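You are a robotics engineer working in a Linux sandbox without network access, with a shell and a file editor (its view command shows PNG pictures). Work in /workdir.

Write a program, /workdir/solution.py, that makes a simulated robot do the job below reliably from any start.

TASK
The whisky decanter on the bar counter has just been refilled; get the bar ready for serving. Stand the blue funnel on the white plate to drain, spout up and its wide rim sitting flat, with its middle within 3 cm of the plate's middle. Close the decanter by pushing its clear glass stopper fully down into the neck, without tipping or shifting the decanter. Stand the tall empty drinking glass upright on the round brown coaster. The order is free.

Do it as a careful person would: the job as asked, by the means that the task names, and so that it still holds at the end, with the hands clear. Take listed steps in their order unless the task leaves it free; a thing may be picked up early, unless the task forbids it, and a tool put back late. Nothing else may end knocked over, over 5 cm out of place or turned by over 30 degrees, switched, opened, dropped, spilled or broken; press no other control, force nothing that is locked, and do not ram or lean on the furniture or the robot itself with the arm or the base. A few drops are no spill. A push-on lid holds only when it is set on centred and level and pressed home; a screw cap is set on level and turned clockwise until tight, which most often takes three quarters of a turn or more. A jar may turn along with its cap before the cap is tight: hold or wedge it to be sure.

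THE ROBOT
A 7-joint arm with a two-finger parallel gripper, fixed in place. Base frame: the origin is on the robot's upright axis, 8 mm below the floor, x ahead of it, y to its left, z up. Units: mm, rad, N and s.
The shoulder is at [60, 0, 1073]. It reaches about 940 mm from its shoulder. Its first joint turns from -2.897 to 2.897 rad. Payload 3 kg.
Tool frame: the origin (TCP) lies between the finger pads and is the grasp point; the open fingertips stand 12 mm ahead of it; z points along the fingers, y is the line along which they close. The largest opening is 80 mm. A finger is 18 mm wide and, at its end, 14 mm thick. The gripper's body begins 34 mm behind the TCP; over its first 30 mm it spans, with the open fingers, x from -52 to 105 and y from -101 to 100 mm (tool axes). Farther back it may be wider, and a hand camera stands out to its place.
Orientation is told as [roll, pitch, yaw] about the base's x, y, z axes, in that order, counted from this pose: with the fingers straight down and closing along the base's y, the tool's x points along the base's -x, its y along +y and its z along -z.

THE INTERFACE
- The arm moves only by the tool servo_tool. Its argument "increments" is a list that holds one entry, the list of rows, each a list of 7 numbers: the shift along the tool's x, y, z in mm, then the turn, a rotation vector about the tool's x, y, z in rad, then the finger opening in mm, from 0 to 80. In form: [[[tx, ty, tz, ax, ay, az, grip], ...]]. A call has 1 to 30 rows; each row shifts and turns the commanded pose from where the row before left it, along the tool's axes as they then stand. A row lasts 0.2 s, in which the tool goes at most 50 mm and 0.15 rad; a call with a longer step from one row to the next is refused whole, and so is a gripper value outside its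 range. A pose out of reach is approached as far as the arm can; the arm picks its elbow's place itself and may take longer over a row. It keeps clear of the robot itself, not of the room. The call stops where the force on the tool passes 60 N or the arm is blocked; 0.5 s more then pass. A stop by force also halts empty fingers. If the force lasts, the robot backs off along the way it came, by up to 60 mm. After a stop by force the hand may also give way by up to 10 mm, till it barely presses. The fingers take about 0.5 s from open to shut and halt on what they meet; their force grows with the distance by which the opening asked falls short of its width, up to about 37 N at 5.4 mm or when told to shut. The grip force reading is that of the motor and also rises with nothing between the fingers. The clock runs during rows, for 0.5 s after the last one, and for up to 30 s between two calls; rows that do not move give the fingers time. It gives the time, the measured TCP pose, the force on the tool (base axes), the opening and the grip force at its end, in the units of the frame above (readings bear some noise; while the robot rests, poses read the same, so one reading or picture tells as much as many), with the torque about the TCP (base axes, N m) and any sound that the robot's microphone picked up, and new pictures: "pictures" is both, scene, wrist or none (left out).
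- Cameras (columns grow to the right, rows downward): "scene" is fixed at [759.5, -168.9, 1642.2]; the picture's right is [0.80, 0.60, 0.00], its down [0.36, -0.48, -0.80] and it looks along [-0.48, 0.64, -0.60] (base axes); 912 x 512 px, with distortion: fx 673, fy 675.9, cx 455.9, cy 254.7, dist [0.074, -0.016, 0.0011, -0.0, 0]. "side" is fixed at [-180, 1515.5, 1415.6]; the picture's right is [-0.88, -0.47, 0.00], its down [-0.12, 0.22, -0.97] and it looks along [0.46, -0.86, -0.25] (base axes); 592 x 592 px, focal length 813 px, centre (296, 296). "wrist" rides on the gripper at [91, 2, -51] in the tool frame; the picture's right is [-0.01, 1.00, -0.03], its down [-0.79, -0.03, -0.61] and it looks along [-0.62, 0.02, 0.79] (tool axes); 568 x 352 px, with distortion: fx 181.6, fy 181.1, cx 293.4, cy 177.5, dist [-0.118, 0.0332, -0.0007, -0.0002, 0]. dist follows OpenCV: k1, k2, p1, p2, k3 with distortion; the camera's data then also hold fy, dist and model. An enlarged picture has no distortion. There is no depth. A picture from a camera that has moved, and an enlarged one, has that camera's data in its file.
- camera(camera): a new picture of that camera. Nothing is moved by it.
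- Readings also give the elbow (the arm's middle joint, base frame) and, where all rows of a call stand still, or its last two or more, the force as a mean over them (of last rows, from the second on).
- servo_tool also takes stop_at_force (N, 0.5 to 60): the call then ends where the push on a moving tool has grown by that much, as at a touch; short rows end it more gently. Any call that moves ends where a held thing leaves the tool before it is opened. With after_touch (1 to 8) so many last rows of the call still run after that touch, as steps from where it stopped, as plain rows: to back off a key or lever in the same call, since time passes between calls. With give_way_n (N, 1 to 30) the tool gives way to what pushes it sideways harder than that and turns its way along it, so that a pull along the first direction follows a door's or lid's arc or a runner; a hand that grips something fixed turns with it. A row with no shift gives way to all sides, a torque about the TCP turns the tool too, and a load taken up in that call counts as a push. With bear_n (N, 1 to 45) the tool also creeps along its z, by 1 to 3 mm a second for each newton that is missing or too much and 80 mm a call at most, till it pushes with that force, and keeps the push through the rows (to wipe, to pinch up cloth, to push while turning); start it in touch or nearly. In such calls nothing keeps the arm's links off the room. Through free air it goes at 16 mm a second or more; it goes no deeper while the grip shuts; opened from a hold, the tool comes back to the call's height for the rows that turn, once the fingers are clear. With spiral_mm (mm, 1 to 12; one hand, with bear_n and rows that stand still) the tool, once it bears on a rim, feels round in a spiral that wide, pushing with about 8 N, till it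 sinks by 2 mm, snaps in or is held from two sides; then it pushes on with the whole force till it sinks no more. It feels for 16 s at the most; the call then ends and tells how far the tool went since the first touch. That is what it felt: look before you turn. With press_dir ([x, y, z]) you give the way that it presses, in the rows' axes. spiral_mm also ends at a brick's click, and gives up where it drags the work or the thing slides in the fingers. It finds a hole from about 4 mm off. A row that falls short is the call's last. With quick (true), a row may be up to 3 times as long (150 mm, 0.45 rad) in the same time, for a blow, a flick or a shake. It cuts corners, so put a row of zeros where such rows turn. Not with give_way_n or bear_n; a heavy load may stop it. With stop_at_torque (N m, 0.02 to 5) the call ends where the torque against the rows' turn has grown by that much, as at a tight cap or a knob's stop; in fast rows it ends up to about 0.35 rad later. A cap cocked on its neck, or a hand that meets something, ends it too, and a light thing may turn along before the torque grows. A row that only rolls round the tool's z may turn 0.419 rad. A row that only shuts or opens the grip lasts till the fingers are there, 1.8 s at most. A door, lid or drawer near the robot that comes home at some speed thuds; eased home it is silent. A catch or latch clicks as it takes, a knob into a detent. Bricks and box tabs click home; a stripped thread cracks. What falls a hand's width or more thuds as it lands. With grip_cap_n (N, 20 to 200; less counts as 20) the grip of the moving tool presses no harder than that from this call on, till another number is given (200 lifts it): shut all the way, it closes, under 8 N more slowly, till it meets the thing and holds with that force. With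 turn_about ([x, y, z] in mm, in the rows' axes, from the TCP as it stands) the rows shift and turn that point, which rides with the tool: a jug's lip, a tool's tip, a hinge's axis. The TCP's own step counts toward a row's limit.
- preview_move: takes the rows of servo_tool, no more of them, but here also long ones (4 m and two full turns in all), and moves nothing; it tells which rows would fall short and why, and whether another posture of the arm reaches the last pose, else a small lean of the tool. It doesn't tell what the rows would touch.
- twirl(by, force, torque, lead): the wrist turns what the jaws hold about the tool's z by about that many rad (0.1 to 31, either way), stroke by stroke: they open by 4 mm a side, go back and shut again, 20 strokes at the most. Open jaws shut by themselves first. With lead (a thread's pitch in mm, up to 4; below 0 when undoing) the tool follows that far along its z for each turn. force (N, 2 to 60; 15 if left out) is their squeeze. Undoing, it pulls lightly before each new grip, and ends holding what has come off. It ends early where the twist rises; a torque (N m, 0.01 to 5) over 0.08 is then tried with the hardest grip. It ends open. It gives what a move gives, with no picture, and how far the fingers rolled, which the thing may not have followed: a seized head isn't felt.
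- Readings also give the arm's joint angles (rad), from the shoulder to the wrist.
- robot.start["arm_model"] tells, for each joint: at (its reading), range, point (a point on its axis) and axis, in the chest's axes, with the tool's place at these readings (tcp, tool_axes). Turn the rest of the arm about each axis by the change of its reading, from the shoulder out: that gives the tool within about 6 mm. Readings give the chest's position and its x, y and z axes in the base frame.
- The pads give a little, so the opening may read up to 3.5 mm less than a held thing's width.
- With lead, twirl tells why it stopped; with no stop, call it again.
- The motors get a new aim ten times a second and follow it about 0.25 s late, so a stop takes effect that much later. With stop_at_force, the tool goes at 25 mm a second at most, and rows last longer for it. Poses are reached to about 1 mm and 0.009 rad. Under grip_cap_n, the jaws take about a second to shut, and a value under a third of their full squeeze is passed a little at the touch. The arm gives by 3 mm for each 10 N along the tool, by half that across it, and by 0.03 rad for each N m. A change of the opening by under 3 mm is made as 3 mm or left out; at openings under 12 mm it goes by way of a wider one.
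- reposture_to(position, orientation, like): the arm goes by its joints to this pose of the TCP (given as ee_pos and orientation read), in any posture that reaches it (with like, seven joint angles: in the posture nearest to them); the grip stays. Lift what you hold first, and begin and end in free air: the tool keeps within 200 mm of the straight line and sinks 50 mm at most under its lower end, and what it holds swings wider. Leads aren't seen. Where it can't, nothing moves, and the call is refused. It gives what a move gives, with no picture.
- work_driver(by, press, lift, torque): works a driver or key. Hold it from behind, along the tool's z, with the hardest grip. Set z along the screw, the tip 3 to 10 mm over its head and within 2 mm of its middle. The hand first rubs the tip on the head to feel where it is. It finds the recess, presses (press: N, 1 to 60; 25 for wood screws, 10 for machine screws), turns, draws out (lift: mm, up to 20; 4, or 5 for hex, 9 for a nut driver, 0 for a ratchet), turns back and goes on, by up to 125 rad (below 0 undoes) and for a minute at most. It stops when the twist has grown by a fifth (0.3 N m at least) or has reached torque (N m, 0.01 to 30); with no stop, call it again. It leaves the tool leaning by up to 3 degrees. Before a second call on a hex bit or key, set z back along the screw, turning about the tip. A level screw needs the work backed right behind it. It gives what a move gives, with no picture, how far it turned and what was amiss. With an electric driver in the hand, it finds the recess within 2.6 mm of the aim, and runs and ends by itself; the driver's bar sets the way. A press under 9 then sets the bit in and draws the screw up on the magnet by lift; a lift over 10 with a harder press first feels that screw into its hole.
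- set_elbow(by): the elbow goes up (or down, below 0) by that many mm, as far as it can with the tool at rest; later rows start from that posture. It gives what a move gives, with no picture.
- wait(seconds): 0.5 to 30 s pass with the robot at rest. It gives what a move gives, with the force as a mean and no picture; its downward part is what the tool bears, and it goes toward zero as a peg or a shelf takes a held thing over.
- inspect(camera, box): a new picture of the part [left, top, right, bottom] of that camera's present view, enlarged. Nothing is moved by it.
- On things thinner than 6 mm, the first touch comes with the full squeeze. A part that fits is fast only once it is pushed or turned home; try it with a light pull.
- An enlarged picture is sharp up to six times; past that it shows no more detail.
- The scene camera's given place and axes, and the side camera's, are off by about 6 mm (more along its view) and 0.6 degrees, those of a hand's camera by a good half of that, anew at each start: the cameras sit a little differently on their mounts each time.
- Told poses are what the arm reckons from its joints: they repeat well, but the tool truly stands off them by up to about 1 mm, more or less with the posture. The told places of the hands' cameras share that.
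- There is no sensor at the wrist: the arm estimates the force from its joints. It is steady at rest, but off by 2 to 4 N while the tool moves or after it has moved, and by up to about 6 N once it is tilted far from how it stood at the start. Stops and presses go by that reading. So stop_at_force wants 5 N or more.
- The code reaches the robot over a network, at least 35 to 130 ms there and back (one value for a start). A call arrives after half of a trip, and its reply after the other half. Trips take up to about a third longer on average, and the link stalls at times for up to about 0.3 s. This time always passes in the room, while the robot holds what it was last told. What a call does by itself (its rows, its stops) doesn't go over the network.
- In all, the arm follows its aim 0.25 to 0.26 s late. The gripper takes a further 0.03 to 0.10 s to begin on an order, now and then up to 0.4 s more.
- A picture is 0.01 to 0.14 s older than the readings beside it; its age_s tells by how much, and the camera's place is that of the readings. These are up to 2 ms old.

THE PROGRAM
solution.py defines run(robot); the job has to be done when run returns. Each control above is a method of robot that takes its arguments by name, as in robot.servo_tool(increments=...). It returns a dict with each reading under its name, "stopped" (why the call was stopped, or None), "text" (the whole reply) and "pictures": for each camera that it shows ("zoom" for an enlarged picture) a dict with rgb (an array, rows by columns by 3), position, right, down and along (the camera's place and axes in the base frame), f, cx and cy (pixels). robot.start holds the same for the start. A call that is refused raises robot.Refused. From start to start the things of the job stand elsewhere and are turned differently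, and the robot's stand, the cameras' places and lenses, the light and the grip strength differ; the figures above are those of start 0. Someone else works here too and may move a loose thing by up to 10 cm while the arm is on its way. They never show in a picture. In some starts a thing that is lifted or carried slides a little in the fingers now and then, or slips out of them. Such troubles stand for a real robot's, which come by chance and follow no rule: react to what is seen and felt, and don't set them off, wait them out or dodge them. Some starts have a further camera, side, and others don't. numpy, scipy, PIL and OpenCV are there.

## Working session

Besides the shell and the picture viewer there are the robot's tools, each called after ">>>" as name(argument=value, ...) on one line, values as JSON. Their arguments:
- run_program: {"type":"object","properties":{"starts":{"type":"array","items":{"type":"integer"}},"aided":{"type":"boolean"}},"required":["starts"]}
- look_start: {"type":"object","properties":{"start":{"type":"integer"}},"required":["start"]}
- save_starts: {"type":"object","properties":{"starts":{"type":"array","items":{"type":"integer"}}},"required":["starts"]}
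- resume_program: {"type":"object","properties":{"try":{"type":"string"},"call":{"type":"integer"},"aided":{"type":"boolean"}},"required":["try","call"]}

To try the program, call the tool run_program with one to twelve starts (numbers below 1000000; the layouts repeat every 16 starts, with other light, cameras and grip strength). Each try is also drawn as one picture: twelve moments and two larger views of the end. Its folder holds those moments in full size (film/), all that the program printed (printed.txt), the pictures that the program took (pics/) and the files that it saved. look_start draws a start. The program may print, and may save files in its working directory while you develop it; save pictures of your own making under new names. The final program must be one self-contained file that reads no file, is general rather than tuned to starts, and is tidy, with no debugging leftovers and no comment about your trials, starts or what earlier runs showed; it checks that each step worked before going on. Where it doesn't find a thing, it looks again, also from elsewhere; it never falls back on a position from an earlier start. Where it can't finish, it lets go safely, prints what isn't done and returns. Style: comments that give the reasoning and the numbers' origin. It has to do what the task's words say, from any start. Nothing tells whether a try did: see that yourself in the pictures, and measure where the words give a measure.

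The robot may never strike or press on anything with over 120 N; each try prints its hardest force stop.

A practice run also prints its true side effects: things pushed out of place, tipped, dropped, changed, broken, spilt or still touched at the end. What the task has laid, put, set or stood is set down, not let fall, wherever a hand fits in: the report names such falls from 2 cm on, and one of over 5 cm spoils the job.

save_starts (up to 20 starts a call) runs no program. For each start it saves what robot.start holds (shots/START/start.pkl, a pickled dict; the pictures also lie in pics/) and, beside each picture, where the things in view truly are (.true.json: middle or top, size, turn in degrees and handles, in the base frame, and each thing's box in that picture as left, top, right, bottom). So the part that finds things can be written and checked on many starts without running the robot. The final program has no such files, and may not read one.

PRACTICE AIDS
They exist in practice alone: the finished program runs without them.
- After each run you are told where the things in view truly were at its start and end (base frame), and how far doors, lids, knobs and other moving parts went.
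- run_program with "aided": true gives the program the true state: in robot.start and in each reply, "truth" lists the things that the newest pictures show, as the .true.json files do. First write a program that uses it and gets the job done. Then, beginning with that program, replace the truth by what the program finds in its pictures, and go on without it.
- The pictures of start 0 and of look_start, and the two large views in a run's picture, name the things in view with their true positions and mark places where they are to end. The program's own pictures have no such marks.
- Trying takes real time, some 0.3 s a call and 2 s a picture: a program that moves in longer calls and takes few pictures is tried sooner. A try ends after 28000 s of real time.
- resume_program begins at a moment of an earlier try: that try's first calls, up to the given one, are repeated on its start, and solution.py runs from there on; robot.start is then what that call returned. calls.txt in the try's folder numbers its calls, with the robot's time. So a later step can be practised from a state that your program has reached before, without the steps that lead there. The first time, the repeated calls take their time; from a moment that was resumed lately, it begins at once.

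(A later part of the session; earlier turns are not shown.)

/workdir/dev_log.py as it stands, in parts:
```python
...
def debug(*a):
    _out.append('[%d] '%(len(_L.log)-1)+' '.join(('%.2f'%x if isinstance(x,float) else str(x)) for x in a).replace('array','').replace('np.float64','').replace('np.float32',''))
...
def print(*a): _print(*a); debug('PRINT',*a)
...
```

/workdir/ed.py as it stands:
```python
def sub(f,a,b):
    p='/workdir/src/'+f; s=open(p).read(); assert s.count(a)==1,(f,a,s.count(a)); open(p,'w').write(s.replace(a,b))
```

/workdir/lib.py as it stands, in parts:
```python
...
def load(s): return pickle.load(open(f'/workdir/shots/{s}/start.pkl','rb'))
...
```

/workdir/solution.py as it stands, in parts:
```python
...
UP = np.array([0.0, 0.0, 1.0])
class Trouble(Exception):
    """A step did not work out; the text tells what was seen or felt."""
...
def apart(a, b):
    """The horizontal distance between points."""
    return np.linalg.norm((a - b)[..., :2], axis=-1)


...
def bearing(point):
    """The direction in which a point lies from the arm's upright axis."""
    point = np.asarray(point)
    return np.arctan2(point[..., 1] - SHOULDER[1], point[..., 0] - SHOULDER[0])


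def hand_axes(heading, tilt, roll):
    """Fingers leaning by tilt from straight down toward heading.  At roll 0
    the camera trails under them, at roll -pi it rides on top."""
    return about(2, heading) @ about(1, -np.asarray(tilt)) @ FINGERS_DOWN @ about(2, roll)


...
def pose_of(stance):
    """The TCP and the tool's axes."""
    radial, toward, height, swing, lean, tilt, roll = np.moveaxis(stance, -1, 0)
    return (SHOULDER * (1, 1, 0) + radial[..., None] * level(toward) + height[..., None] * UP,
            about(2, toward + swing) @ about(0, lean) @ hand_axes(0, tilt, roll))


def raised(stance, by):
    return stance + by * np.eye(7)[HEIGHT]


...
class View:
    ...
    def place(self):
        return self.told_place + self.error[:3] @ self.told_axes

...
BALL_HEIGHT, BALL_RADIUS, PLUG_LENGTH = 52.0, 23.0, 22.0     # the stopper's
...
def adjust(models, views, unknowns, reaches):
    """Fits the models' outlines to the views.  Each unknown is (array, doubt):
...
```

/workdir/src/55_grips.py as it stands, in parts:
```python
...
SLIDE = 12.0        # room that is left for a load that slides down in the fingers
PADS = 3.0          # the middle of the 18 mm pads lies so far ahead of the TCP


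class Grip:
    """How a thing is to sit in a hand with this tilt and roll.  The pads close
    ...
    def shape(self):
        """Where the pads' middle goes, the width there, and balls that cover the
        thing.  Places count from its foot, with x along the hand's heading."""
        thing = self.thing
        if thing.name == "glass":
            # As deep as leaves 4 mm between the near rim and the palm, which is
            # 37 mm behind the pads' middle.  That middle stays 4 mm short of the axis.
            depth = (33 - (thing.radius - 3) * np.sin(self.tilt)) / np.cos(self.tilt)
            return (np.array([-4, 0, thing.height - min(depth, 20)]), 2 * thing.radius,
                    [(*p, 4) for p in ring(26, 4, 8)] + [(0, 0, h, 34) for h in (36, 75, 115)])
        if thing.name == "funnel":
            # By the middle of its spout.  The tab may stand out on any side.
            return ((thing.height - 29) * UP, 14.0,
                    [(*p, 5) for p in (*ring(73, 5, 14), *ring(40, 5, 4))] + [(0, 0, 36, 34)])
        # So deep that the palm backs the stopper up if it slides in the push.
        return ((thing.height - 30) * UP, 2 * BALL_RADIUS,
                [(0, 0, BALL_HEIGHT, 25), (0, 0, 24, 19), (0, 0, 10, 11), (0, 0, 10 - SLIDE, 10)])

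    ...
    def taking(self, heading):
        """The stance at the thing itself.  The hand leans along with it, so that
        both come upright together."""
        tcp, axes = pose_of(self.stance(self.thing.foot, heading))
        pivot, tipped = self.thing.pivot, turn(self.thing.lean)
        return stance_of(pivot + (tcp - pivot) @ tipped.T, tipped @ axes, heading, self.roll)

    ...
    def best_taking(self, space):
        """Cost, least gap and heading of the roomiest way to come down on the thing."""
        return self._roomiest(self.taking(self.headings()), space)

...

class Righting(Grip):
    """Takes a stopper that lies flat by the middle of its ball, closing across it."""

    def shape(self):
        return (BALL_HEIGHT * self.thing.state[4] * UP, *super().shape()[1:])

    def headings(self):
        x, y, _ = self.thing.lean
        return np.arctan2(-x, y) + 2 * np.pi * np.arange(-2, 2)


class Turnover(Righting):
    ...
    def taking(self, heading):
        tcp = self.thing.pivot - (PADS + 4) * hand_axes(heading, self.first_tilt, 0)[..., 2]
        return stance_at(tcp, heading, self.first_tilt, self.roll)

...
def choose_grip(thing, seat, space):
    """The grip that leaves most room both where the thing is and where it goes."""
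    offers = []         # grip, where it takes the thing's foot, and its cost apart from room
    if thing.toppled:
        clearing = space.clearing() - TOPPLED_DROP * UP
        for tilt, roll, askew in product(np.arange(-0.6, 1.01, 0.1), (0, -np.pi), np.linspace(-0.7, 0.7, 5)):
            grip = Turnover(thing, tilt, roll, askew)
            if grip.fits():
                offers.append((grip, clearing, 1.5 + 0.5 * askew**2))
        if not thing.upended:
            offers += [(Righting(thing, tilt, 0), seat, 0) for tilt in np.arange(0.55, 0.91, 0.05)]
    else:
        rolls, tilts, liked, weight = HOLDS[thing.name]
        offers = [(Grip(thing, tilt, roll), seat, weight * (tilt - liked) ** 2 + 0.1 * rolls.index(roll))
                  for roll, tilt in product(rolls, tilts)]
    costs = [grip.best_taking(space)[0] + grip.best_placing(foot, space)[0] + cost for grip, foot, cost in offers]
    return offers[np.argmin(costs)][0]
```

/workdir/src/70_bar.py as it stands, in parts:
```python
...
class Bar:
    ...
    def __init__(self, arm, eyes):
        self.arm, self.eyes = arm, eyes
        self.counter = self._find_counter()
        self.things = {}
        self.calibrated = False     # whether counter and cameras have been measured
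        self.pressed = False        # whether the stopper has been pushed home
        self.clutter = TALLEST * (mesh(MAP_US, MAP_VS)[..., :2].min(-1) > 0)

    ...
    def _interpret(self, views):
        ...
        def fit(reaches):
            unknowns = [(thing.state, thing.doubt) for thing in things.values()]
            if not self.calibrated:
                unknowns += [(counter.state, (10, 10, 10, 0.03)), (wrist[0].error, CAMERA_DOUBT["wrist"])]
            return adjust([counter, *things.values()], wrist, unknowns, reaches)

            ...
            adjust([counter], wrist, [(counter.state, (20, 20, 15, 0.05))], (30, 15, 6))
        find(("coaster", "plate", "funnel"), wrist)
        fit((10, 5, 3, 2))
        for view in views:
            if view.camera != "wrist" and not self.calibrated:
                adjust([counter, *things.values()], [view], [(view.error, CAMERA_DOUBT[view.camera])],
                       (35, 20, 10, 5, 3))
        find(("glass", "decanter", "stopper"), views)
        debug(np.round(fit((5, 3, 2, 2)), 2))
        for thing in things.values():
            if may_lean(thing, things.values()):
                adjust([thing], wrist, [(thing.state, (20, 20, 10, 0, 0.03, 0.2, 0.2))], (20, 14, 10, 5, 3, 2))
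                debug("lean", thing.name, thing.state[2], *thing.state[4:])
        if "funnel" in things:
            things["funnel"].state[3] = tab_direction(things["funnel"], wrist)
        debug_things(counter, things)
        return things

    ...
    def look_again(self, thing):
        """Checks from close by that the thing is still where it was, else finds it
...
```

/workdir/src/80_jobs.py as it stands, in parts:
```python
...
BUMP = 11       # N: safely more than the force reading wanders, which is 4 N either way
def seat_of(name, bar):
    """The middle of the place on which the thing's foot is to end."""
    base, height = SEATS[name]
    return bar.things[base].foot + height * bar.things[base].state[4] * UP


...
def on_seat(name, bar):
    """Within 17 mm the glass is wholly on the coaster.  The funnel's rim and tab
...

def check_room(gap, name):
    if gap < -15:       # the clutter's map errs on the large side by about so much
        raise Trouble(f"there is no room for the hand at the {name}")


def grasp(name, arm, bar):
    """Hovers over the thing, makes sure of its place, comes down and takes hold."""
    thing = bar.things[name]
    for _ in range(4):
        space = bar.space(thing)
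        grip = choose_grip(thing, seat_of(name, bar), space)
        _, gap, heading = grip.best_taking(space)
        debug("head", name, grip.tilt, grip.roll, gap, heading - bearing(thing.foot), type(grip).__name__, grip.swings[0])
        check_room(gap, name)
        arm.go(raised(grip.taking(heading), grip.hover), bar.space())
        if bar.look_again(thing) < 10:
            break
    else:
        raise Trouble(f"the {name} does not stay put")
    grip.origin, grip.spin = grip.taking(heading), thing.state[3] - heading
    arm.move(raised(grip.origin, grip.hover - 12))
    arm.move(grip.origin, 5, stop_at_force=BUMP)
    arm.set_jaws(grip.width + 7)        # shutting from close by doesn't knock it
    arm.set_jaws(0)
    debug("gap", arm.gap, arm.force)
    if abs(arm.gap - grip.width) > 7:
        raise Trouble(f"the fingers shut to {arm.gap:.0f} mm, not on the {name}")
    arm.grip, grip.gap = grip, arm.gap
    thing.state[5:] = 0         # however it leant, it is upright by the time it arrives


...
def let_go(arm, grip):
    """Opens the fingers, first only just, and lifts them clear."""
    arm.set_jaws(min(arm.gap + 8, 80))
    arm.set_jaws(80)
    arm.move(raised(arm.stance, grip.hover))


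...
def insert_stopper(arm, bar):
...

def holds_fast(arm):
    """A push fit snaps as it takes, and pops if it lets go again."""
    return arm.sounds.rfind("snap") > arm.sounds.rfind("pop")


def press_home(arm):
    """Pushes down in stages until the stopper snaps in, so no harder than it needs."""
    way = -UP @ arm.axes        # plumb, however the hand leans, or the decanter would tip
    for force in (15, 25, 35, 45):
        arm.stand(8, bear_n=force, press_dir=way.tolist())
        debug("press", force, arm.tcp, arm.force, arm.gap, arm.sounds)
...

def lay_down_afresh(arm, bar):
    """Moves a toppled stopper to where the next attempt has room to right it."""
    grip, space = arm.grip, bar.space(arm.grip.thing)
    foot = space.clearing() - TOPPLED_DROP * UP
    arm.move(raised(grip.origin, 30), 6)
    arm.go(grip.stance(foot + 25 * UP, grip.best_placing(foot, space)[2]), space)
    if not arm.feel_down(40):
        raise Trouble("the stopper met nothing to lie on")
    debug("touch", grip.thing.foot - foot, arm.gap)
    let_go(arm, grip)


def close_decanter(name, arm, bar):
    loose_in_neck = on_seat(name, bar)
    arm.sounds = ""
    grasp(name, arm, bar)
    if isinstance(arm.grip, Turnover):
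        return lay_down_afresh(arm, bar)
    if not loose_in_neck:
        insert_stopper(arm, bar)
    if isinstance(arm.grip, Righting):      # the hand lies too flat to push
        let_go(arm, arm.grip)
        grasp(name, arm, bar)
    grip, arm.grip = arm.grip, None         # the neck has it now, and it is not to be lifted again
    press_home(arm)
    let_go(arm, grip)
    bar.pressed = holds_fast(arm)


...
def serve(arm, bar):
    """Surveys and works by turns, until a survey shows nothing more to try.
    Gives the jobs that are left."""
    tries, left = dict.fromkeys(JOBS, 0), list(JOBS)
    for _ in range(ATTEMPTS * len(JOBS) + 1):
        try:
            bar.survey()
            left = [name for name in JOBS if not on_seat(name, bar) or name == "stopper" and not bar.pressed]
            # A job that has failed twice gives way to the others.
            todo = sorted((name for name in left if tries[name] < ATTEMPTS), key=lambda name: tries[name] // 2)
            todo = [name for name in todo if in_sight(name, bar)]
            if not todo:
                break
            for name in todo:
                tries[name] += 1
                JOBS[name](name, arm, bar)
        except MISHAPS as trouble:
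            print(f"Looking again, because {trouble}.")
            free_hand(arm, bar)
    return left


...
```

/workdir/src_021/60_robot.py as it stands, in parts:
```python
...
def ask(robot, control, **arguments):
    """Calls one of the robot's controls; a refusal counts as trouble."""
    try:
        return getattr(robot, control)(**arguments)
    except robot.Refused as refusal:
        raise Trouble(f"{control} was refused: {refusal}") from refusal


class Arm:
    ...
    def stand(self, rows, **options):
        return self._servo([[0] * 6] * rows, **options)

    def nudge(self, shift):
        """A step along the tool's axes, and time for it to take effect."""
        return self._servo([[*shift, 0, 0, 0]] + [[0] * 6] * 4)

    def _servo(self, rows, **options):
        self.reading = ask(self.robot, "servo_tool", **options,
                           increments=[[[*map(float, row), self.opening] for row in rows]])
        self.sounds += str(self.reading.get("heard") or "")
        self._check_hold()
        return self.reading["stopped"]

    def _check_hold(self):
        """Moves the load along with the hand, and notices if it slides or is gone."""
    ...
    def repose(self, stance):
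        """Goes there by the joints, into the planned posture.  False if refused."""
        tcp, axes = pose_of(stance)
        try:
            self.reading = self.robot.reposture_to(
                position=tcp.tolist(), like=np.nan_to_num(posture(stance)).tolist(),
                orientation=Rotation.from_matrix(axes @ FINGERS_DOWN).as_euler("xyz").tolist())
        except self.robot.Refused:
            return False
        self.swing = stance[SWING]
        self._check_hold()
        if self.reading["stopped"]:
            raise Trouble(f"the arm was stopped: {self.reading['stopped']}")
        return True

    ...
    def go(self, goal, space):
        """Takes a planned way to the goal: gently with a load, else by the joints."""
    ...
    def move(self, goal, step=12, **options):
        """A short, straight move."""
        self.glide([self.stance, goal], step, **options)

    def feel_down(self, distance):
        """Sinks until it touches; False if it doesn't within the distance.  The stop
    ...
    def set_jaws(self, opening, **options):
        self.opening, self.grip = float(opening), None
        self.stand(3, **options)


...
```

```bash
cd /workdir && cat > /tmp/e.py <<'EOF'
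from ed import sub
s=open('src/80_jobs.py').read()
a=s.index('def holds_fast');b=s.index('def lay_down_afresh')
s=s[:a]+'''def push_home(arm, bar):
    """Presses on the stopper's head in stages until it snaps in, so no harder than it needs."""
    push = hover_over("stopper", arm, bar)
    arm.set_jaws(0)
    arm.move(raised(push.origin, 12), 5, stop_at_force=BUMP)
    if not arm.feel_down(22):
        raise Trouble("the fingertips met no stopper")
    debug("tips", arm.tcp - pose_of(push.origin)[0])
    way = -UP @ arm.axes        # plumb, however the hand leans, or the decanter would tip
    for force in (15, 25, 35, 45):
        arm.stand(8, bear_n=force, press_dir=way.tolist())
        debug("press", force, arm.tcp, arm.force, arm.gap, arm.sounds)
        if holds_fast(arm):
            break
    else:
        # A fit takes up to 42 N and the force reading may be 6 N off; 2.5 mm add 8 N.
        arm.creep(-2.5)
        debug("press", "more", arm.tcp, arm.force, arm.gap, arm.sounds)
    # The arm has given by up to 16 mm.  Taken back slowly, that doesn't spring the fit open.
    arm.creep(20)
    arm.move(raised(push.origin, push.hover))
    arm.set_jaws(80)


'''+s[b:]
a=s.index('def close_decanter');b=s.index('JOBS = ')
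s=s[:a]+'''def close_decanter(name, arm, bar):
    if not on_seat(name, bar):
        grasp(name, arm, bar)
        if isinstance(arm.grip, Turnover):
            return lay_down_afresh(arm, bar)
        insert_stopper(arm, bar)
        let_go(arm, arm.grip)
    if not holds_fast(arm):
        push_home(arm, bar)


'''+s[b:]
a=s.index('def grasp');b=s.index('    arm.move(grip.origin, 5, stop_at_force=BUMP)')
s=s[:a]+'''def hover_over(name, arm, bar):
    """Brings the open hand over the thing and makes sure of its place.  Gives the grip for it."""
    thing = bar.things[name]
    for _ in range(4):
        space = bar.space(thing)
        grip = choose_grip(thing, seat_of(name, bar), space)
        _, gap, heading = grip.best_taking(space)
        debug("head", name, grip.tilt, grip.roll, gap, heading - bearing(thing.foot), type(grip).__name__, grip.swings[0])
        check_room(gap, name)
        arm.go(raised(grip.taking(heading), grip.hover), bar.space())
        if bar.look_again(thing) < 10:
            grip.origin, grip.spin = grip.taking(heading), thing.state[3] - heading
            return grip
    raise Trouble(f"the {name} does not stay put")


def grasp(name, arm, bar):
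    """Comes down on the thing, takes hold and checks the width that the fingers feel."""
    thing, grip = bar.things[name], hover_over(name, arm, bar)
    arm.move(raised(grip.origin, grip.hover - 12))
'''+s[b:]
open('src/80_jobs.py','w').write(s)
sub('80_jobs.py','''def check_room(''','''def holds_fast(arm):
    """A push fit snaps as it takes, and pops if it lets go again."""
    return arm.sounds.rfind("snap") > arm.sounds.rfind("pop")


def is_done(name, arm, bar):
    return on_seat(name, bar) and (name != "stopper" or holds_fast(arm))


def check_room(''')
sub('80_jobs.py','''if not on_seat(name, bar) or name == "stopper" and not bar.pressed]''','''if not is_done(name, arm, bar)]''')
sub('70_bar.py','''        self.pressed = False        # whether the stopper has been pushed home
''','')
sub('60_robot.py','''    def nudge(self, shift):
        """A step along the tool's axes, and time for it to take effect."""
        return self._servo([[*shift, 0, 0, 0]] + [[0] * 6] * 4)

    def _servo(self, rows, **options):
        self.reading = ask(self.robot, "servo_tool", **options,
                           increments=[[[*map(float, row), self.opening] for row in rows]])
        self.sounds += str(self.reading.get("heard") or "")
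        self._check_hold()
        return self.reading["stopped"]
''','''    def creep(self, up):
        """Raises the arm's aim by so much, at 0.7 mm (about 2 N of push) a row."""
        rows = int(abs(up) / 0.7) + 1
        return self._servo([[*(up / rows * UP @ self.axes), 0, 0, 0]] * rows)

    def _servo(self, rows, **options):
        return self._note(ask(self.robot, "servo_tool", **options,
                              increments=[[[*map(float, row), self.opening] for row in rows]]))

    def _note(self, reading):
        """Takes in the reading that a move gave.  Gives why the move stopped, if it did."""
        self.reading = reading
        self.sounds += str(reading.get("heard") or "")
        self._check_hold()
        return reading["stopped"]
''')
sub('60_robot.py','''            self.reading = self.robot.reposture_to(''','''            reading = self.robot.reposture_to(''')
sub('60_robot.py','''        self._check_hold()
        if self.reading["stopped"]:
            raise Trouble(f"the arm was stopped: {self.reading['stopped']}")''','''        if self._note(reading):
            raise Trouble(f"the arm was stopped: {reading['stopped']}")''')
sub('55_grips.py','''        # So deep that the palm backs the stopper up if it slides in the push.''','''        # Low on its ball's girdle, so that the pads stay on that if it slides.''')
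sub('55_grips.py','''class Righting(Grip):''','''class Push(Grip):
    """Sets the shut fingertips on the stopper's head.  Unlike a hold, they can't
    pull at it as they leave, and a pull of 1 N may undo its fit."""

    def shape(self):
        fingers = hand_axes(0, self.tilt, 0)[:, 2]
        return (self.thing.height * UP - (FINGERTIPS - PADS) * fingers, *super().shape()[1:])


class Righting(Grip):''')
sub('55_grips.py','''PADS = 3.0          # the middle of the 18 mm pads lies so far ahead of the TCP
''','''FINGERTIPS = 12.0   # they stand so far ahead of the TCP,
PADS = 3.0          # and the middle of the 18 mm pads so far
''')
sub('55_grips.py','''        offers = [(Grip(thing, tilt, roll), seat,''','''        kind = Push if thing.name == "stopper" and apart(thing.foot, seat) < BALL_RADIUS else Grip
        offers = [(kind(thing, tilt, roll), seat,''')
EOF
python3 -c "exec(open('/tmp/e.py').read())" && sh build.sh; cat > dev_noside.py <<'EOF'

_run2=run
def run(robot):
    robot.start['pictures'].pop('side',None)
    return _run2(robot)
EOF
cat dev_noside.py >> solution.py; grep -B8 -A3 "slipped" runs/024_start117/debug.txt | grep -v "coaster\|plate\|funnel\|glass\|decanter \[" | cut -c1-130
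```

```text
1769 solution.py
[55]   ! stopped in row 29: the force on the tool changed b | heard: None
[56]   ! stopped in row 4: the force on the tool changed by | heard: None
[56] touch [9.9 3.4 1.7] 16.50
[59] head stopper 0.05 0 29.73 -0.08 Grip -1.60
[63] close stopper 0.67 [0.5 0.5 0. ]
[67] gap 47.70 [-0.2 -2.6  2. ]
[68] head stopper 0.05 0 25.02 0.00
[69]   ! stopped in row 8: the held thing left the tool; th | heard: None
[69] PRINT Looking again, because the stopper slipped out of the fingers.
--
[92] stopper [543. 245.   0.] 0.68 0.13 0.21
[92] [0.7 0.8 0.8 0.8 0.6 0.8 0.8]
[92] ERR dz -0.8 co 0.3 pl 1.3 fu 0.9 gl 1.4 de 0.9 st 0.3
[92] head stopper 0.05 0 29.98 -0.16 Grip -1.60
[96] close stopper 0.64 [-0.5 -0.5  0. ]
[100] gap 48.10 [ 1.  -1.9  2.5]
[101]   ! stopped in row 11: the held thing left the tool; t | heard: None
[101] PRINT Looking again, because the stopper slipped out of the fingers.
--
[125] stopper [543. 245.   0.] 0.67 0.13 0.20
[125] [0.7 0.8 0.8 0.8 0.7 0.8 0.8]
[125] ERR dz -0.8 co 0.4 pl 1.3 fu 0.2 gl 1.6 de 0.9 st 0.6
[125] head stopper 0.05 0 29.84 -0.16 Grip -1.60
[129] close stopper 0.63 [0.5 0.  0. ]
[133] gap 47.90 [-0.3 -0.2  1. ]
[134] head stopper 0.05 0 25.36 0.16
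[135]   ! stopped in row 14: the held thing left the tool; t | heard: None
[135] PRINT Looking again, because the stopper slipped out of the fingers.
```

>>> run_program(starts=[104,111,72,115,114,85], aided=true)

```text
start 104: the program ran to its end; ended at 231 s after 116 calls; force stops 0; side effects: none; picture: runs/028_start104/film.png
truly, at the start (base frame, mm): funnel middle [246.0, 412.0, 979.0], turned 141.0 degrees; side plate middle [69.0, 667.0, 926.0], turned -48.0 degrees; crystal decanter middle [389.0, 294.0, 1020.0], turned -180.0 degrees; highball glass middle [407.0, 609.0, 989.0], turned 143.0 degrees; coaster middle [393.0, 815.0, 920.0], turned 69.0 degrees; whisky tumbler middle [397.0, 669.0, 1453.0], turned -49.0 degrees; whisky tumbler middle [482.0, 587.0, 1453.0], turned -41.0 degrees
truly, at the end (base frame, mm): funnel middle [69.0, 667.0, 985.0], turned -162.0 degrees; side plate middle [69.0, 667.0, 926.0], turned -48.0 degrees; crystal decanter middle [389.0, 293.0, 1020.0], turned -180.0 degrees; highball glass middle [393.0, 815.0, 996.0], turned 145.0 degrees; coaster middle [393.0, 815.0, 920.0], turned 69.0 degrees; decanter stopper middle [389.0, 293.0, 1139.0], turned -20.0 degrees; whisky tumbler middle [482.0, 587.0, 1453.0], turned -41.0 degrees
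truly, parts that move: left bar cabinet drawer slides from 0 (shut) to 408 (open) mm: 0 at the start, 0 to 0 on the way, 0 at the end
The bar is ready.

start 111: the program ran to its end; ended at 238 s after 120 calls; force stops 0; side effects: none; picture: runs/028_start111/film.png
truly, at the start (base frame, mm): funnel middle [465.0, 120.0, 975.0], turned 68.0 degrees; side plate middle [509.0, 359.0, 923.0], turned -179.0 degrees; crystal decanter middle [444.0, -81.0, 1016.0], turned -137.0 degrees; highball glass middle [683.0, 162.0, 985.0], turned 125.0 degrees; coaster middle [703.0, 416.0, 916.0], turned -32.0 degrees; decanter stopper middle [641.0, 0.0, 951.0], turned -88.0 degrees
truly, at the end (base frame, mm): funnel middle [510.0, 359.0, 982.0], turned 119.0 degrees; side plate middle [509.0, 359.0, 923.0], turned -179.0 degrees; crystal decanter middle [442.0, -81.0, 1016.0], turned -137.0 degrees; highball glass middle [704.0, 417.0, 992.0], turned 130.0 degrees; coaster middle [703.0, 416.0, 916.0], turned -32.0 degrees; decanter stopper middle [442.0, -81.0, 1136.0], turned -109.0 degrees
truly, parts that move: left bar cabinet drawer slides from 0 (shut) to 408 (open) mm: 0 at the start, 0 to 0 on the way, 0 at the end
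The bar is ready.

start 72: the program ran to its end; ended at 248 s after 134 calls; force stops 0; side effects: none; picture: runs/028_start72/film.png
truly, at the start (base frame, mm): funnel middle [246.0, 412.0, 979.0], turned 141.0 degrees; side plate middle [69.0, 667.0, 926.0], turned -48.0 degrees; crystal decanter middle [389.0, 294.0, 1020.0], turned -180.0 degrees; highball glass middle [407.0, 610.0, 989.0], turned 143.0 degrees; coaster middle [393.0, 815.0, 920.0], turned 69.0 degrees
truly, at the end (base frame, mm): funnel middle [69.0, 668.0, 985.0], turned -126.0 degrees; side plate middle [69.0, 667.0, 926.0], turned -48.0 degrees; crystal decanter middle [389.0, 294.0, 1020.0], turned -180.0 degrees; highball glass middle [392.0, 814.0, 996.0], turned 150.0 degrees; coaster middle [393.0, 815.0, 920.0], turned 69.0 degrees; decanter stopper middle [389.0, 294.0, 1139.0], turned -13.0 degrees
truly, parts that move: left bar cabinet drawer slides from 0 (shut) to 408 (open) mm: 0 at the start, 0 to 0 on the way, 0 at the end
Looking again, because the funnel is no longer where it was.
The bar is ready.

start 115: the program ran to its end; ended at 229 s after 118 calls; force stops 0; side effects: none; picture: runs/028_start115/film.png
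truly, at the start (base frame, mm): funnel middle [410.0, 299.0, 976.0], turned -24.0 degrees; side plate middle [237.0, 559.0, 923.0], turned 32.0 degrees; crystal decanter middle [498.0, 171.0, 1017.0], turned -140.0 degrees; highball glass middle [487.0, 546.0, 986.0], turned 135.0 degrees; coaster middle [344.0, 742.0, 917.0], turned -161.0 degrees; kitchen roll middle [755.0, 130.0, 1028.0], turned -45.0 degrees; decanter stopper middle [576.0, 369.0, 951.0], turned -51.0 degrees
truly, at the end (base frame, mm): funnel middle [237.0, 562.0, 982.0], turned 41.0 degrees; side plate middle [237.0, 559.0, 923.0], turned 32.0 degrees; crystal decanter middle [498.0, 171.0, 1017.0], turned -140.0 degrees; highball glass middle [346.0, 744.0, 993.0], turned 151.0 degrees; coaster middle [344.0, 742.0, 917.0], turned -161.0 degrees; decanter stopper middle [498.0, 171.0, 1136.0], turned -61.0 degrees; kitchen roll middle [755.0, 130.0, 1028.0], turned -45.0 degrees; whisky tumbler middle [602.0, 496.0, 1451.0], turned -48.0 degrees
truly, parts that move: left bar cabinet drawer slides from 0 (shut) to 408 (open) mm: 0 at the start, 0 to 0 on the way, 0 at the end
The bar is ready.

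start 114: the program ran to its end; ended at 394 s after 197 calls; force stops 0; side effects: none; picture: runs/028_start114/film.png
truly, at the start (base frame, mm): funnel middle [333.0, 453.0, 974.0], turned 65.0 degrees; side plate middle [204.0, 611.0, 922.0], turned -49.0 degrees; crystal decanter middle [443.0, 275.0, 1015.0], turned 89.0 degrees; highball glass middle [468.0, 569.0, 984.0], turned -58.0 degrees; coaster middle [391.0, 689.0, 915.0], turned -94.0 degrees; whisky tumbler middle [497.0, 642.0, 1449.0], turned -54.0 degrees
truly, at the end (base frame, mm): funnel middle [202.0, 613.0, 980.0], turned 87.0 degrees; side plate middle [204.0, 611.0, 922.0], turned -49.0 degrees; crystal decanter middle [443.0, 275.0, 1015.0], turned 89.0 degrees; highball glass middle [390.0, 689.0, 991.0], turned -47.0 degrees; coaster middle [391.0, 689.0, 915.0], turned -94.0 degrees; decanter stopper middle [443.0, 275.0, 1135.0], turned 28.0 degrees; rooibos box middle [628.0, 336.0, 972.0], turned -166.0 degrees
truly, parts that move: left bar cabinet drawer slides from 0 (shut) to 408 (open) mm: 0 at the start, 0 to 0 on the way, 0 at the end
Looking again, because the glass slipped out of the fingers.
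Looking again, because the stopper slipped out of the fingers.
The bar is ready.

start 85: the program ran to its end; ended at 239 s after 116 calls; force stops 0; side effects: none; picture: runs/028_start85/film.png
truly, at the start (base frame, mm): funnel middle [429.0, 331.0, 981.0], turned 174.0 degrees; side plate middle [227.0, 430.0, 928.0], turned 41.0 degrees; crystal decanter middle [501.0, 148.0, 1022.0], turned -23.0 degrees; highball glass middle [496.0, 490.0, 991.0], turned 166.0 degrees; coaster middle [326.0, 725.0, 922.0], turned 79.0 degrees; whisky tumbler middle [511.0, 528.0, 1455.0], turned -45.0 degrees; whisky tumbler middle [602.0, 454.0, 1455.0], turned -36.0 degrees
truly, at the end (base frame, mm): funnel middle [228.0, 430.0, 987.0], turned -162.0 degrees; side plate middle [227.0, 430.0, 928.0], turned 41.0 degrees; crystal decanter middle [500.0, 147.0, 1022.0], turned -23.0 degrees; highball glass middle [327.0, 724.0, 998.0], turned -173.0 degrees; coaster middle [326.0, 725.0, 922.0], turned 79.0 degrees; decanter stopper middle [500.0, 147.0, 1141.0], turned -50.0 degrees; whisky tumbler middle [602.0, 454.0, 1455.0], turned -36.0 degrees
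truly, parts that move: left bar cabinet drawer slides from 0 (shut) to 408 (open) mm: 0 at the start, 0 to 0 on the way, 0 at the end
The bar is ready.
```

```bash
cd /workdir && for s in 104 111 72 115 85; do echo == $s; grep -E "Push|tips|press|heard: [sp]|wide" runs/028_start$s/debug.txt | grep -v "! None" | cut -c1-110;  done; echo; grep -E "stopper|tips|press|heard: [sp]|PRINT|touch" runs/028_start114/debug.txt | cut -c1-110; grep -B3 "no longer" runs/028_start72/debug.txt
```

```text
== 104
[83] head stopper 0.05 0 59.22 0.08 Push -1.60
[89] tips [-0.5 -0.6 -1.1]
[90] press 15 [ 387.1  291.1 1190.6] [ 0.9 -1.6 13.4] 0.00 
[91] press 25 [ 386.9  291.1 1190.4] [-0.1 -2.4 24.9] 0.00 
[92] press 35 [ 386.8  291.2 1189.7] [-2.7 -2.7 35.9] 0.00 snap
== 111
[85] head stopper -0.00 0 58.12 0.00 Push -1.60
[91] tips [ 0.3  0.2 -2. ]
[92] press 15 [ 443.9  -81.1 1187.4] [-1.1  0.6 15.2] 0.00 
[93] press 25 [ 444.2  -81.2 1187.3] [-2.1  0.9 25.7] 0.00 
[94] press 35 [ 444.1  -81.2 1187.1] [-3.6  1.2 35.9] 0.00 
[95] press 45 [ 443.8  -81.3 1186. ] [-4.   2.2 44.4] 0.00 snap
== 72
[47] wide funnel 0.61 [78.9 -4.4  0. ]
[110]   ! stopped in row 4: the force on the tool changed by | heard: snap
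== 115
[85] head stopper -0.00 0 56.73 0.00 Push -1.60
[91] tips [0.3 0.1 0.3]
[92] press 15 [ 498.9  171.7 1187.7] [ 3.1 -1.8 15. ] 0.00 
[93] press 25 [ 499.   171.6 1187.6] [ 2.4 -1.9 24.8] 0.00 
[94] press 35 [ 498.9  171.5 1187.6] [ 2.1 -2.1 34.2] 0.00 
[95] press 45 [ 498.4  171.3 1186.5] [ 1.6 -2.3 45.6] 0.00 snap
== 85
[83] head stopper -0.00 0 57.29 0.00 Push -1.60
[89] tips [ 0.3  0.6 -1.2]
[90] press 15 [ 500.4  147.5 1192.9] [-0.4 -0.7 15. ] 0.00 
[91] press 25 [ 500.4  147.6 1192.7] [-2.4 -1.3 24.6] 0.00 
[92] press 35 [ 500.1  147.2 1191.7] [-2.3  0.  34.4] 0.00 snap

[23] stopper [520. 244.   0.] 0.79 0.13 0.29
[31] PRINT Looking again, because the glass slipped out of the fingers.
[54] stopper [520. 245.   0.] 0.76 0.17 0.29
[68] touch [-0.3  0.9  0. ] 62.50
[84] touch [-2.3 -9.4  0.5] 16.60
[87] head stopper 0.20 0 22.11 -1.28 Grip -1.60
[91] close stopper 0.57 [ 0.5 -0.5  0. ]
[96] head stopper 0.20 0 25.23 0.00
[97] PRINT Looking again, because the stopper slipped out of the fingers.
[121] stopper [304. 165. -27.] 0.25 0.17 0.63
[141] head stopper 0.80 0 28.56 -1.60 Righting -1.60
[145] close stopper 0.43 [ 0. -1.  0.]
[150] head stopper 0.80 0 28.47 0.00
[158] close stopper 0.46 [ 0.3 -0.4 -0.5]
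[161] touch [-0.5 -0.6  1.2] 47.00
[164] head stopper 0.05 0 58.15 0.00 Push -1.60
[167] close stopper 0.66 [1.  0.5 0. ]
[171] tips [ 0.1 -0.3  0. ]
[172] press 15 [ 442.8  274.1 1186.2] [-1.6 -0.4 16.2] 0.00 
[173] press 25 [ 442.7  274.1 1186.1] [-2.5 -1.1 25.7] 0.00 
[174]   ! None | heard: snap
[174] press 35 [ 442.7  274.1 1185.5] [-1.7 -1.3 34.2] 0.00 snap
[197] stopper [561.  64. 185.] 0.14 0.53 0.17
[197] PRINT The bar is ready.
[45] close funnel 0.13 [10. -4.  0.]
[47] wide funnel 0.61 [78.9 -4.4  0. ]
[48] close funnel 0.31 [-10. -10.   0.]
[48] PRINT Looking again, because the funnel is no longer where it was.
```

```bash
cd /workdir && python3 - <<'EOF'
import pickle,glob
for d in ['runs/028_start114','runs/019_start114','runs/022_start66','runs/013_start82']:
    L=pickle.load(open(d+'/log.pkl','rb'));last=None;print(d)
    for i,(n,kw,r) in enumerate(L):
        for t in r.get('truth') or []:
            if t['name']=='rooibos box' and t['centre']!=last: print(i,t['centre'],t.get('size'));last=t['centre']
L=pickle.load(open('runs/028_start114/log.pkl','rb'))
for i in range(94,102):
    n,kw,r=L[i];print(i,n,r.get('ee_pos'),r.get('force'),r.get('heard'),[ (t['centre'],t['tilt']) for t in r.get('truth') or [] if 'stopper' in t['name']])
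EOF
ls runs/019_start114; grep -o "rooibos box[^;]*" runs/019_start114/*.txt | head
```

```text
runs/028_start114
6 [628.0, 336.0, 972.0] [75.0, 65.0, 120.0]
runs/019_start114
runs/022_start66
12 [628.0, 336.0, 972.0] [75.0, 65.0, 120.0]
87 [630.0, 331.0, 972.0] [75.0, 65.0, 120.0]
runs/013_start82
6 [628.0, 336.0, 972.0] [75.0, 65.0, 120.0]
94 servo_tool [553.4, 425.4, 962.9] [-0.6, 0.2, 0.8] None [([554.0, 425.0, 950.0], 0)]
95 servo_tool [553.4, 425.4, 962.9] [-0.4, 0.1, 0.1] None [([554.0, 425.0, 950.0], 0)]
96 servo_tool [553.2, 425.5, 1007.1] [-0.6, 0.8, -4.9] None [([554.0, 425.0, 994.0], 0)]
97 servo_tool [461.0, 458.7, 1007.4] [0.7, 1.0, -0.8] None [([346.0, 538.0, 934.0], 75)]
98 servo_tool [461.1, 458.6, 1007.3] [0.8, 0.8, 0.1] None [([341.0, 541.0, 934.0], 78)]
99 servo_tool [460.9, 458.0, 1049.1] [-0.3, 0.5, -1.8] None [([341.0, 541.0, 934.0], 78)]
100 servo_tool [460.9, 458.0, 1049.1] [-0.4, 0.5, -1.8] None [([341.0, 541.0, 934.0], 78)]
101 reposture_to [305.9, 404.1, 1101.5] [0.9, 2.6, -1.0] None [([341.0, 541.0, 934.0], 78)]
calls.txt
debug.txt
film
film.png
log.pkl
pics
printed.txt
solution.py
```

```bash
cd /workdir && sed -n '/^\[7[0-9]\]/,/topple/p' runs/022_start66/debug.txt | cut -c1-110; python3 - <<'EOF'
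import pickle,glob,numpy as np
L=pickle.load(open('runs/022_start66/log.pkl','rb'))
for i in range(82,94):
    n,kw,r=L[i];print(i,n,r.get('ee_pos'),r.get('orientation'),r.get('force'),r.get('joint angles'),[ (t['centre'],t['tilt']) for t in r.get('truth') or [] if 'rooibos' in t['name']])
EOF
cat t29.py
```

```text
[75] coaster [218. 288.   0.] 0.92
[75] plate [145. 101.   0.] 0.63
[75] funnel [156.  95.   5.] 0.77 1.01
[75] glass [213. 299.   7.] 0.37 0.96
[75] decanter [560.  64.   0.] 0.76
[75] stopper [519. 245.   0.] 0.58 0.10 0.19
[75] [0.7 0.8 0.8 0.7 0.7 0.7 0.9]
[75] ERR dz 0.5 co 0.3 pl 1.1 fu 0.7 gl 0.2 de 0.4 st 0.5
[75] head stopper 0.20 0 19.54 -1.44 Grip -1.60
[79] close stopper 0.59 [-0.5  0.   0. ]
[83] gap 47.50 [ 1.5  0.8 -0.4]
[85] topple 3.60
82 servo_tool [552.5, 425.7, 961.8] [-0.002, -0.197, -0.728] [1.6, 0.7, -0.6] [0.789, 0.415, -0.037, 1.796, -0.227, 0.929, 1.62] [([628.0, 336.0, 972.0], 0)]
83 servo_tool [552.5, 425.7, 961.8] [-0.002, -0.197, -0.728] [1.5, 0.8, -0.4] [0.789, 0.415, -0.037, 1.796, -0.227, 0.929, 1.62] [([628.0, 336.0, 972.0], 0)]
84 servo_tool [553.5, 425.4, 987.0] [-0.002, -0.197, -0.728] [1.7, 1.1, -3.2] [0.787, 0.386, -0.035, 1.773, -0.222, 0.979, 1.607] [([628.0, 336.0, 972.0], 0)]
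85 servo_tool [535.6, 401.8, 986.9] [0.005, -0.204, -0.823] [1.7, 1.2, -2.6] [0.796, 0.307, -0.052, 1.888, -0.23, 0.955, 1.705] [([628.0, 336.0, 972.0], 0)]
86 servo_tool [535.6, 401.9, 986.2] [-0.084, -0.023, -0.82] [1.9, 1.4, -2.0] [0.717, 0.349, -0.01, 1.803, -0.026, 1.072, 1.543] [([628.0, 336.0, 972.0], 0)]
87 servo_tool [535.6, 401.9, 986.2] [-0.084, -0.025, -0.82] [1.9, 1.5, -0.7] [0.717, 0.349, -0.01, 1.803, -0.026, 1.072, 1.543] [([630.0, 331.0, 972.0], 0)]
88 servo_tool [535.6, 401.8, 1037.0] [0.005, -0.199, -0.824] [1.4, 1.4, -2.2] [0.785, 0.251, -0.037, 1.834, -0.218, 1.061, 1.681] [([630.0, 331.0, 972.0], 0)]
89 wait [535.6, 401.8, 1036.9] [0.005, -0.199, -0.824] [1.2, 1.3, -2.0] [0.785, 0.251, -0.037, 1.834, -0.218, 1.063, 1.681] [([630.0, 331.0, 972.0], 0)]
90 reposture_to [292.5, 482.3, 1037.3] [0.372, -0.363, 0.26] [1.5, 1.2, 0.2] [1.07, -0.152, 0.051, 2.538, -0.03, 0.243, 0.82] [([630.0, 331.0, 972.0], 0)]
91 reposture_to [423.7, 267.4, 1230.8] [-0.106, -0.211, 1.29] [2.0, 1.7, -1.6] [0.637, -0.485, -0.016, 2.213, 0.04, 1.18, -0.668] [([630.0, 331.0, 972.0], 0)]
92 reposture_to [464.4, 107.7, 1257.8] [0.004, -0.15, 1.545] [2.5, 1.0, -0.3] [0.283, -0.452, -0.072, 2.063, 0.115, 1.497, -1.333] [([630.0, 331.0, 972.0], 0)]
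93 inspect None None None None [([630.0, 331.0, 972.0], 0)]
"""re-interpret all surveys of a run offline"""
from lib import *
def debug(*a):
    if a and isinstance(a[0],str) and a[0]=='lean': print('  ',a[:2],np.array(a[2:]))
def debug_things(*a):pass
import lib;lib.debug=debug;lib.debug_things=debug_things
def surveys(d):
    L=load_run('/workdir/runs/'+d);V,err=views_of(L)
    ends=[int(l[1:l.index(']')]) for l in open(f'/workdir/runs/{d}/debug.txt') if '] coaster [' in l]
    b=Bar.__new__(Bar);b.counter=find_counter([v for v in V if not v.zoomed and v.camera!='side'][:4])[0];b.things={};b.calibrated=False
    for e in ends:
        Z=[v for v in V if v.zoomed and v.call<=e][-9:];b.things=b._interpret(Z);b.clutter=clutter_heights(Z,b.counter,b.things.values());b.calibrated=True;yield e,b,Z,V,L
def draw(v,t,z=1):
    im=v.rgb[...,::-1].copy();im=cv2.resize(im,None,fx=z,fy=z,interpolation=cv2.INTER_CUBIC);P=(v.project(t.to_base(t.outline(v)[0]))+.5)*z-.5
    for p in P[::2]: cv2.circle(im,p.round().astype(int),1,(0,255,0),-1)
    c=((v.project(t.to_base([0,0,t.height/2]))+.5)*z).astype(int);r=int(110*z*v.scale(t.foot));im=cv2.copyMakeBorder(im,r,r,r,r,0)
    return im[max(c[1],0):c[1]+2*r,max(c[0],0):c[0]+2*r]
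if __name__=='__main__':
  for e,b,Z,V,L in surveys(sys.argv[1]):
    t=b.things[sys.argv[2]];print(e,t.state)
    if e==int(sys.argv[3]):
        nx=[v for v in V if v.call>e][0];print(best_shift(t,nx,mesh(*[np.arange(-10, 10.1, 0.5)] * 2).reshape(-1, 3)))
        cv2.imwrite('v/a.png',tile([draw(v,t,3) for v in Z[::2]]+[draw(nx,t)],3,300,300))
```

```bash
cd /workdir && cat > /tmp/e.py <<'EOF'
from ed import sub
sub('70_bar.py','''        debug(np.round(fit((5, 3, 2, 2)), 2))
''','''        fit((5, 3, 2, 2))
''')
sub('70_bar.py','''            return adjust([counter, *things.values()], wrist, unknowns, reaches)''','''            adjust([counter, *things.values()], wrist, unknowns, reaches)''')
EOF
python3 -c "exec(open('/tmp/e.py').read())"
cat > final.sh <<'EOF'
cd /workdir && cat src/[0-9]*.py | grep -v '^\s*debug' | python3 -c "import sys;print(sys.stdin.read().rstrip())" > solution.py && python3 -m py_compile solution.py && wc -l solution.py && ! grep -n "debug\|truth\|open(" solution.py
EOF
sh final.sh; python3 -m pyflakes solution.py 2>&1 | head; awk 'length>110{c++} length>118{print FILENAME": "FNR": "length} END{print c" lines over 110"}' solution.py; python3 - <<'EOF'
import ast,re
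s=open('/workdir/solution.py').read();t=ast.parse(s)
for n in ast.walk(t):
    if isinstance(n,(ast.FunctionDef,ast.ClassDef)):
        if len(re.findall(r'\b'+n.name+r'\b',s))<2: print('UNUSED',n.name)
for n in t.body:
    if isinstance(n,ast.Assign):
        for x in ast.walk(n.targets[0]):
            if isinstance(x,ast.Name) and len(re.findall(r'\b'+x.id+r'\b',s))<2: print('UNUSED',x.id)
print([ (n.name,n.end_lineno-n.lineno) for n in ast.walk(t) if isinstance(n,ast.FunctionDef) and not ast.get_docstring(n) and not n.decorator_list and n.name!='__init__'])
EOF
```

```text
1715 solution.py
python3.13: No module named pyflakes
solution.py: 708: 120
12 lines over 110
UNUSED TILT
[('unit', 1), ('turn', 1), ('axes_of', 1), ('stance_at', 2), ('raised', 1), ('finger_balls', 2), ('ring', 1), ('disc', 1), ('in_sight', 1), ('is_done', 1), ('check_room', 2), ('stand_on_seat', 7), ('insert_stopper', 17), ('close_decanter', 8), ('run', 9), ('pose', 2), ('project', 8), ('sees', 1), ('to_base', 1), ('to_local', 1), ('meet', 2), ('full', 1), ('to_base', 1), ('at', 1), ('mean', 1), ('axis', 1), ('flanks', 1), ('round_ball', 2), ('scores', 5), ('match', 3), ('_roomiest', 4), ('shape', 2), ('shape', 1), ('headings', 2), ('shape', 4), ('headings', 3), ('taking', 2), ('stand', 1), ('_servo', 2), ('set_jaws', 2), ('_box', 10), ('space', 1), ('_interpret', 43), ('goal', 3), ('misses', 2), ('through', 3), ('price', 4), ('fit', 4), ('find', 14)]
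```

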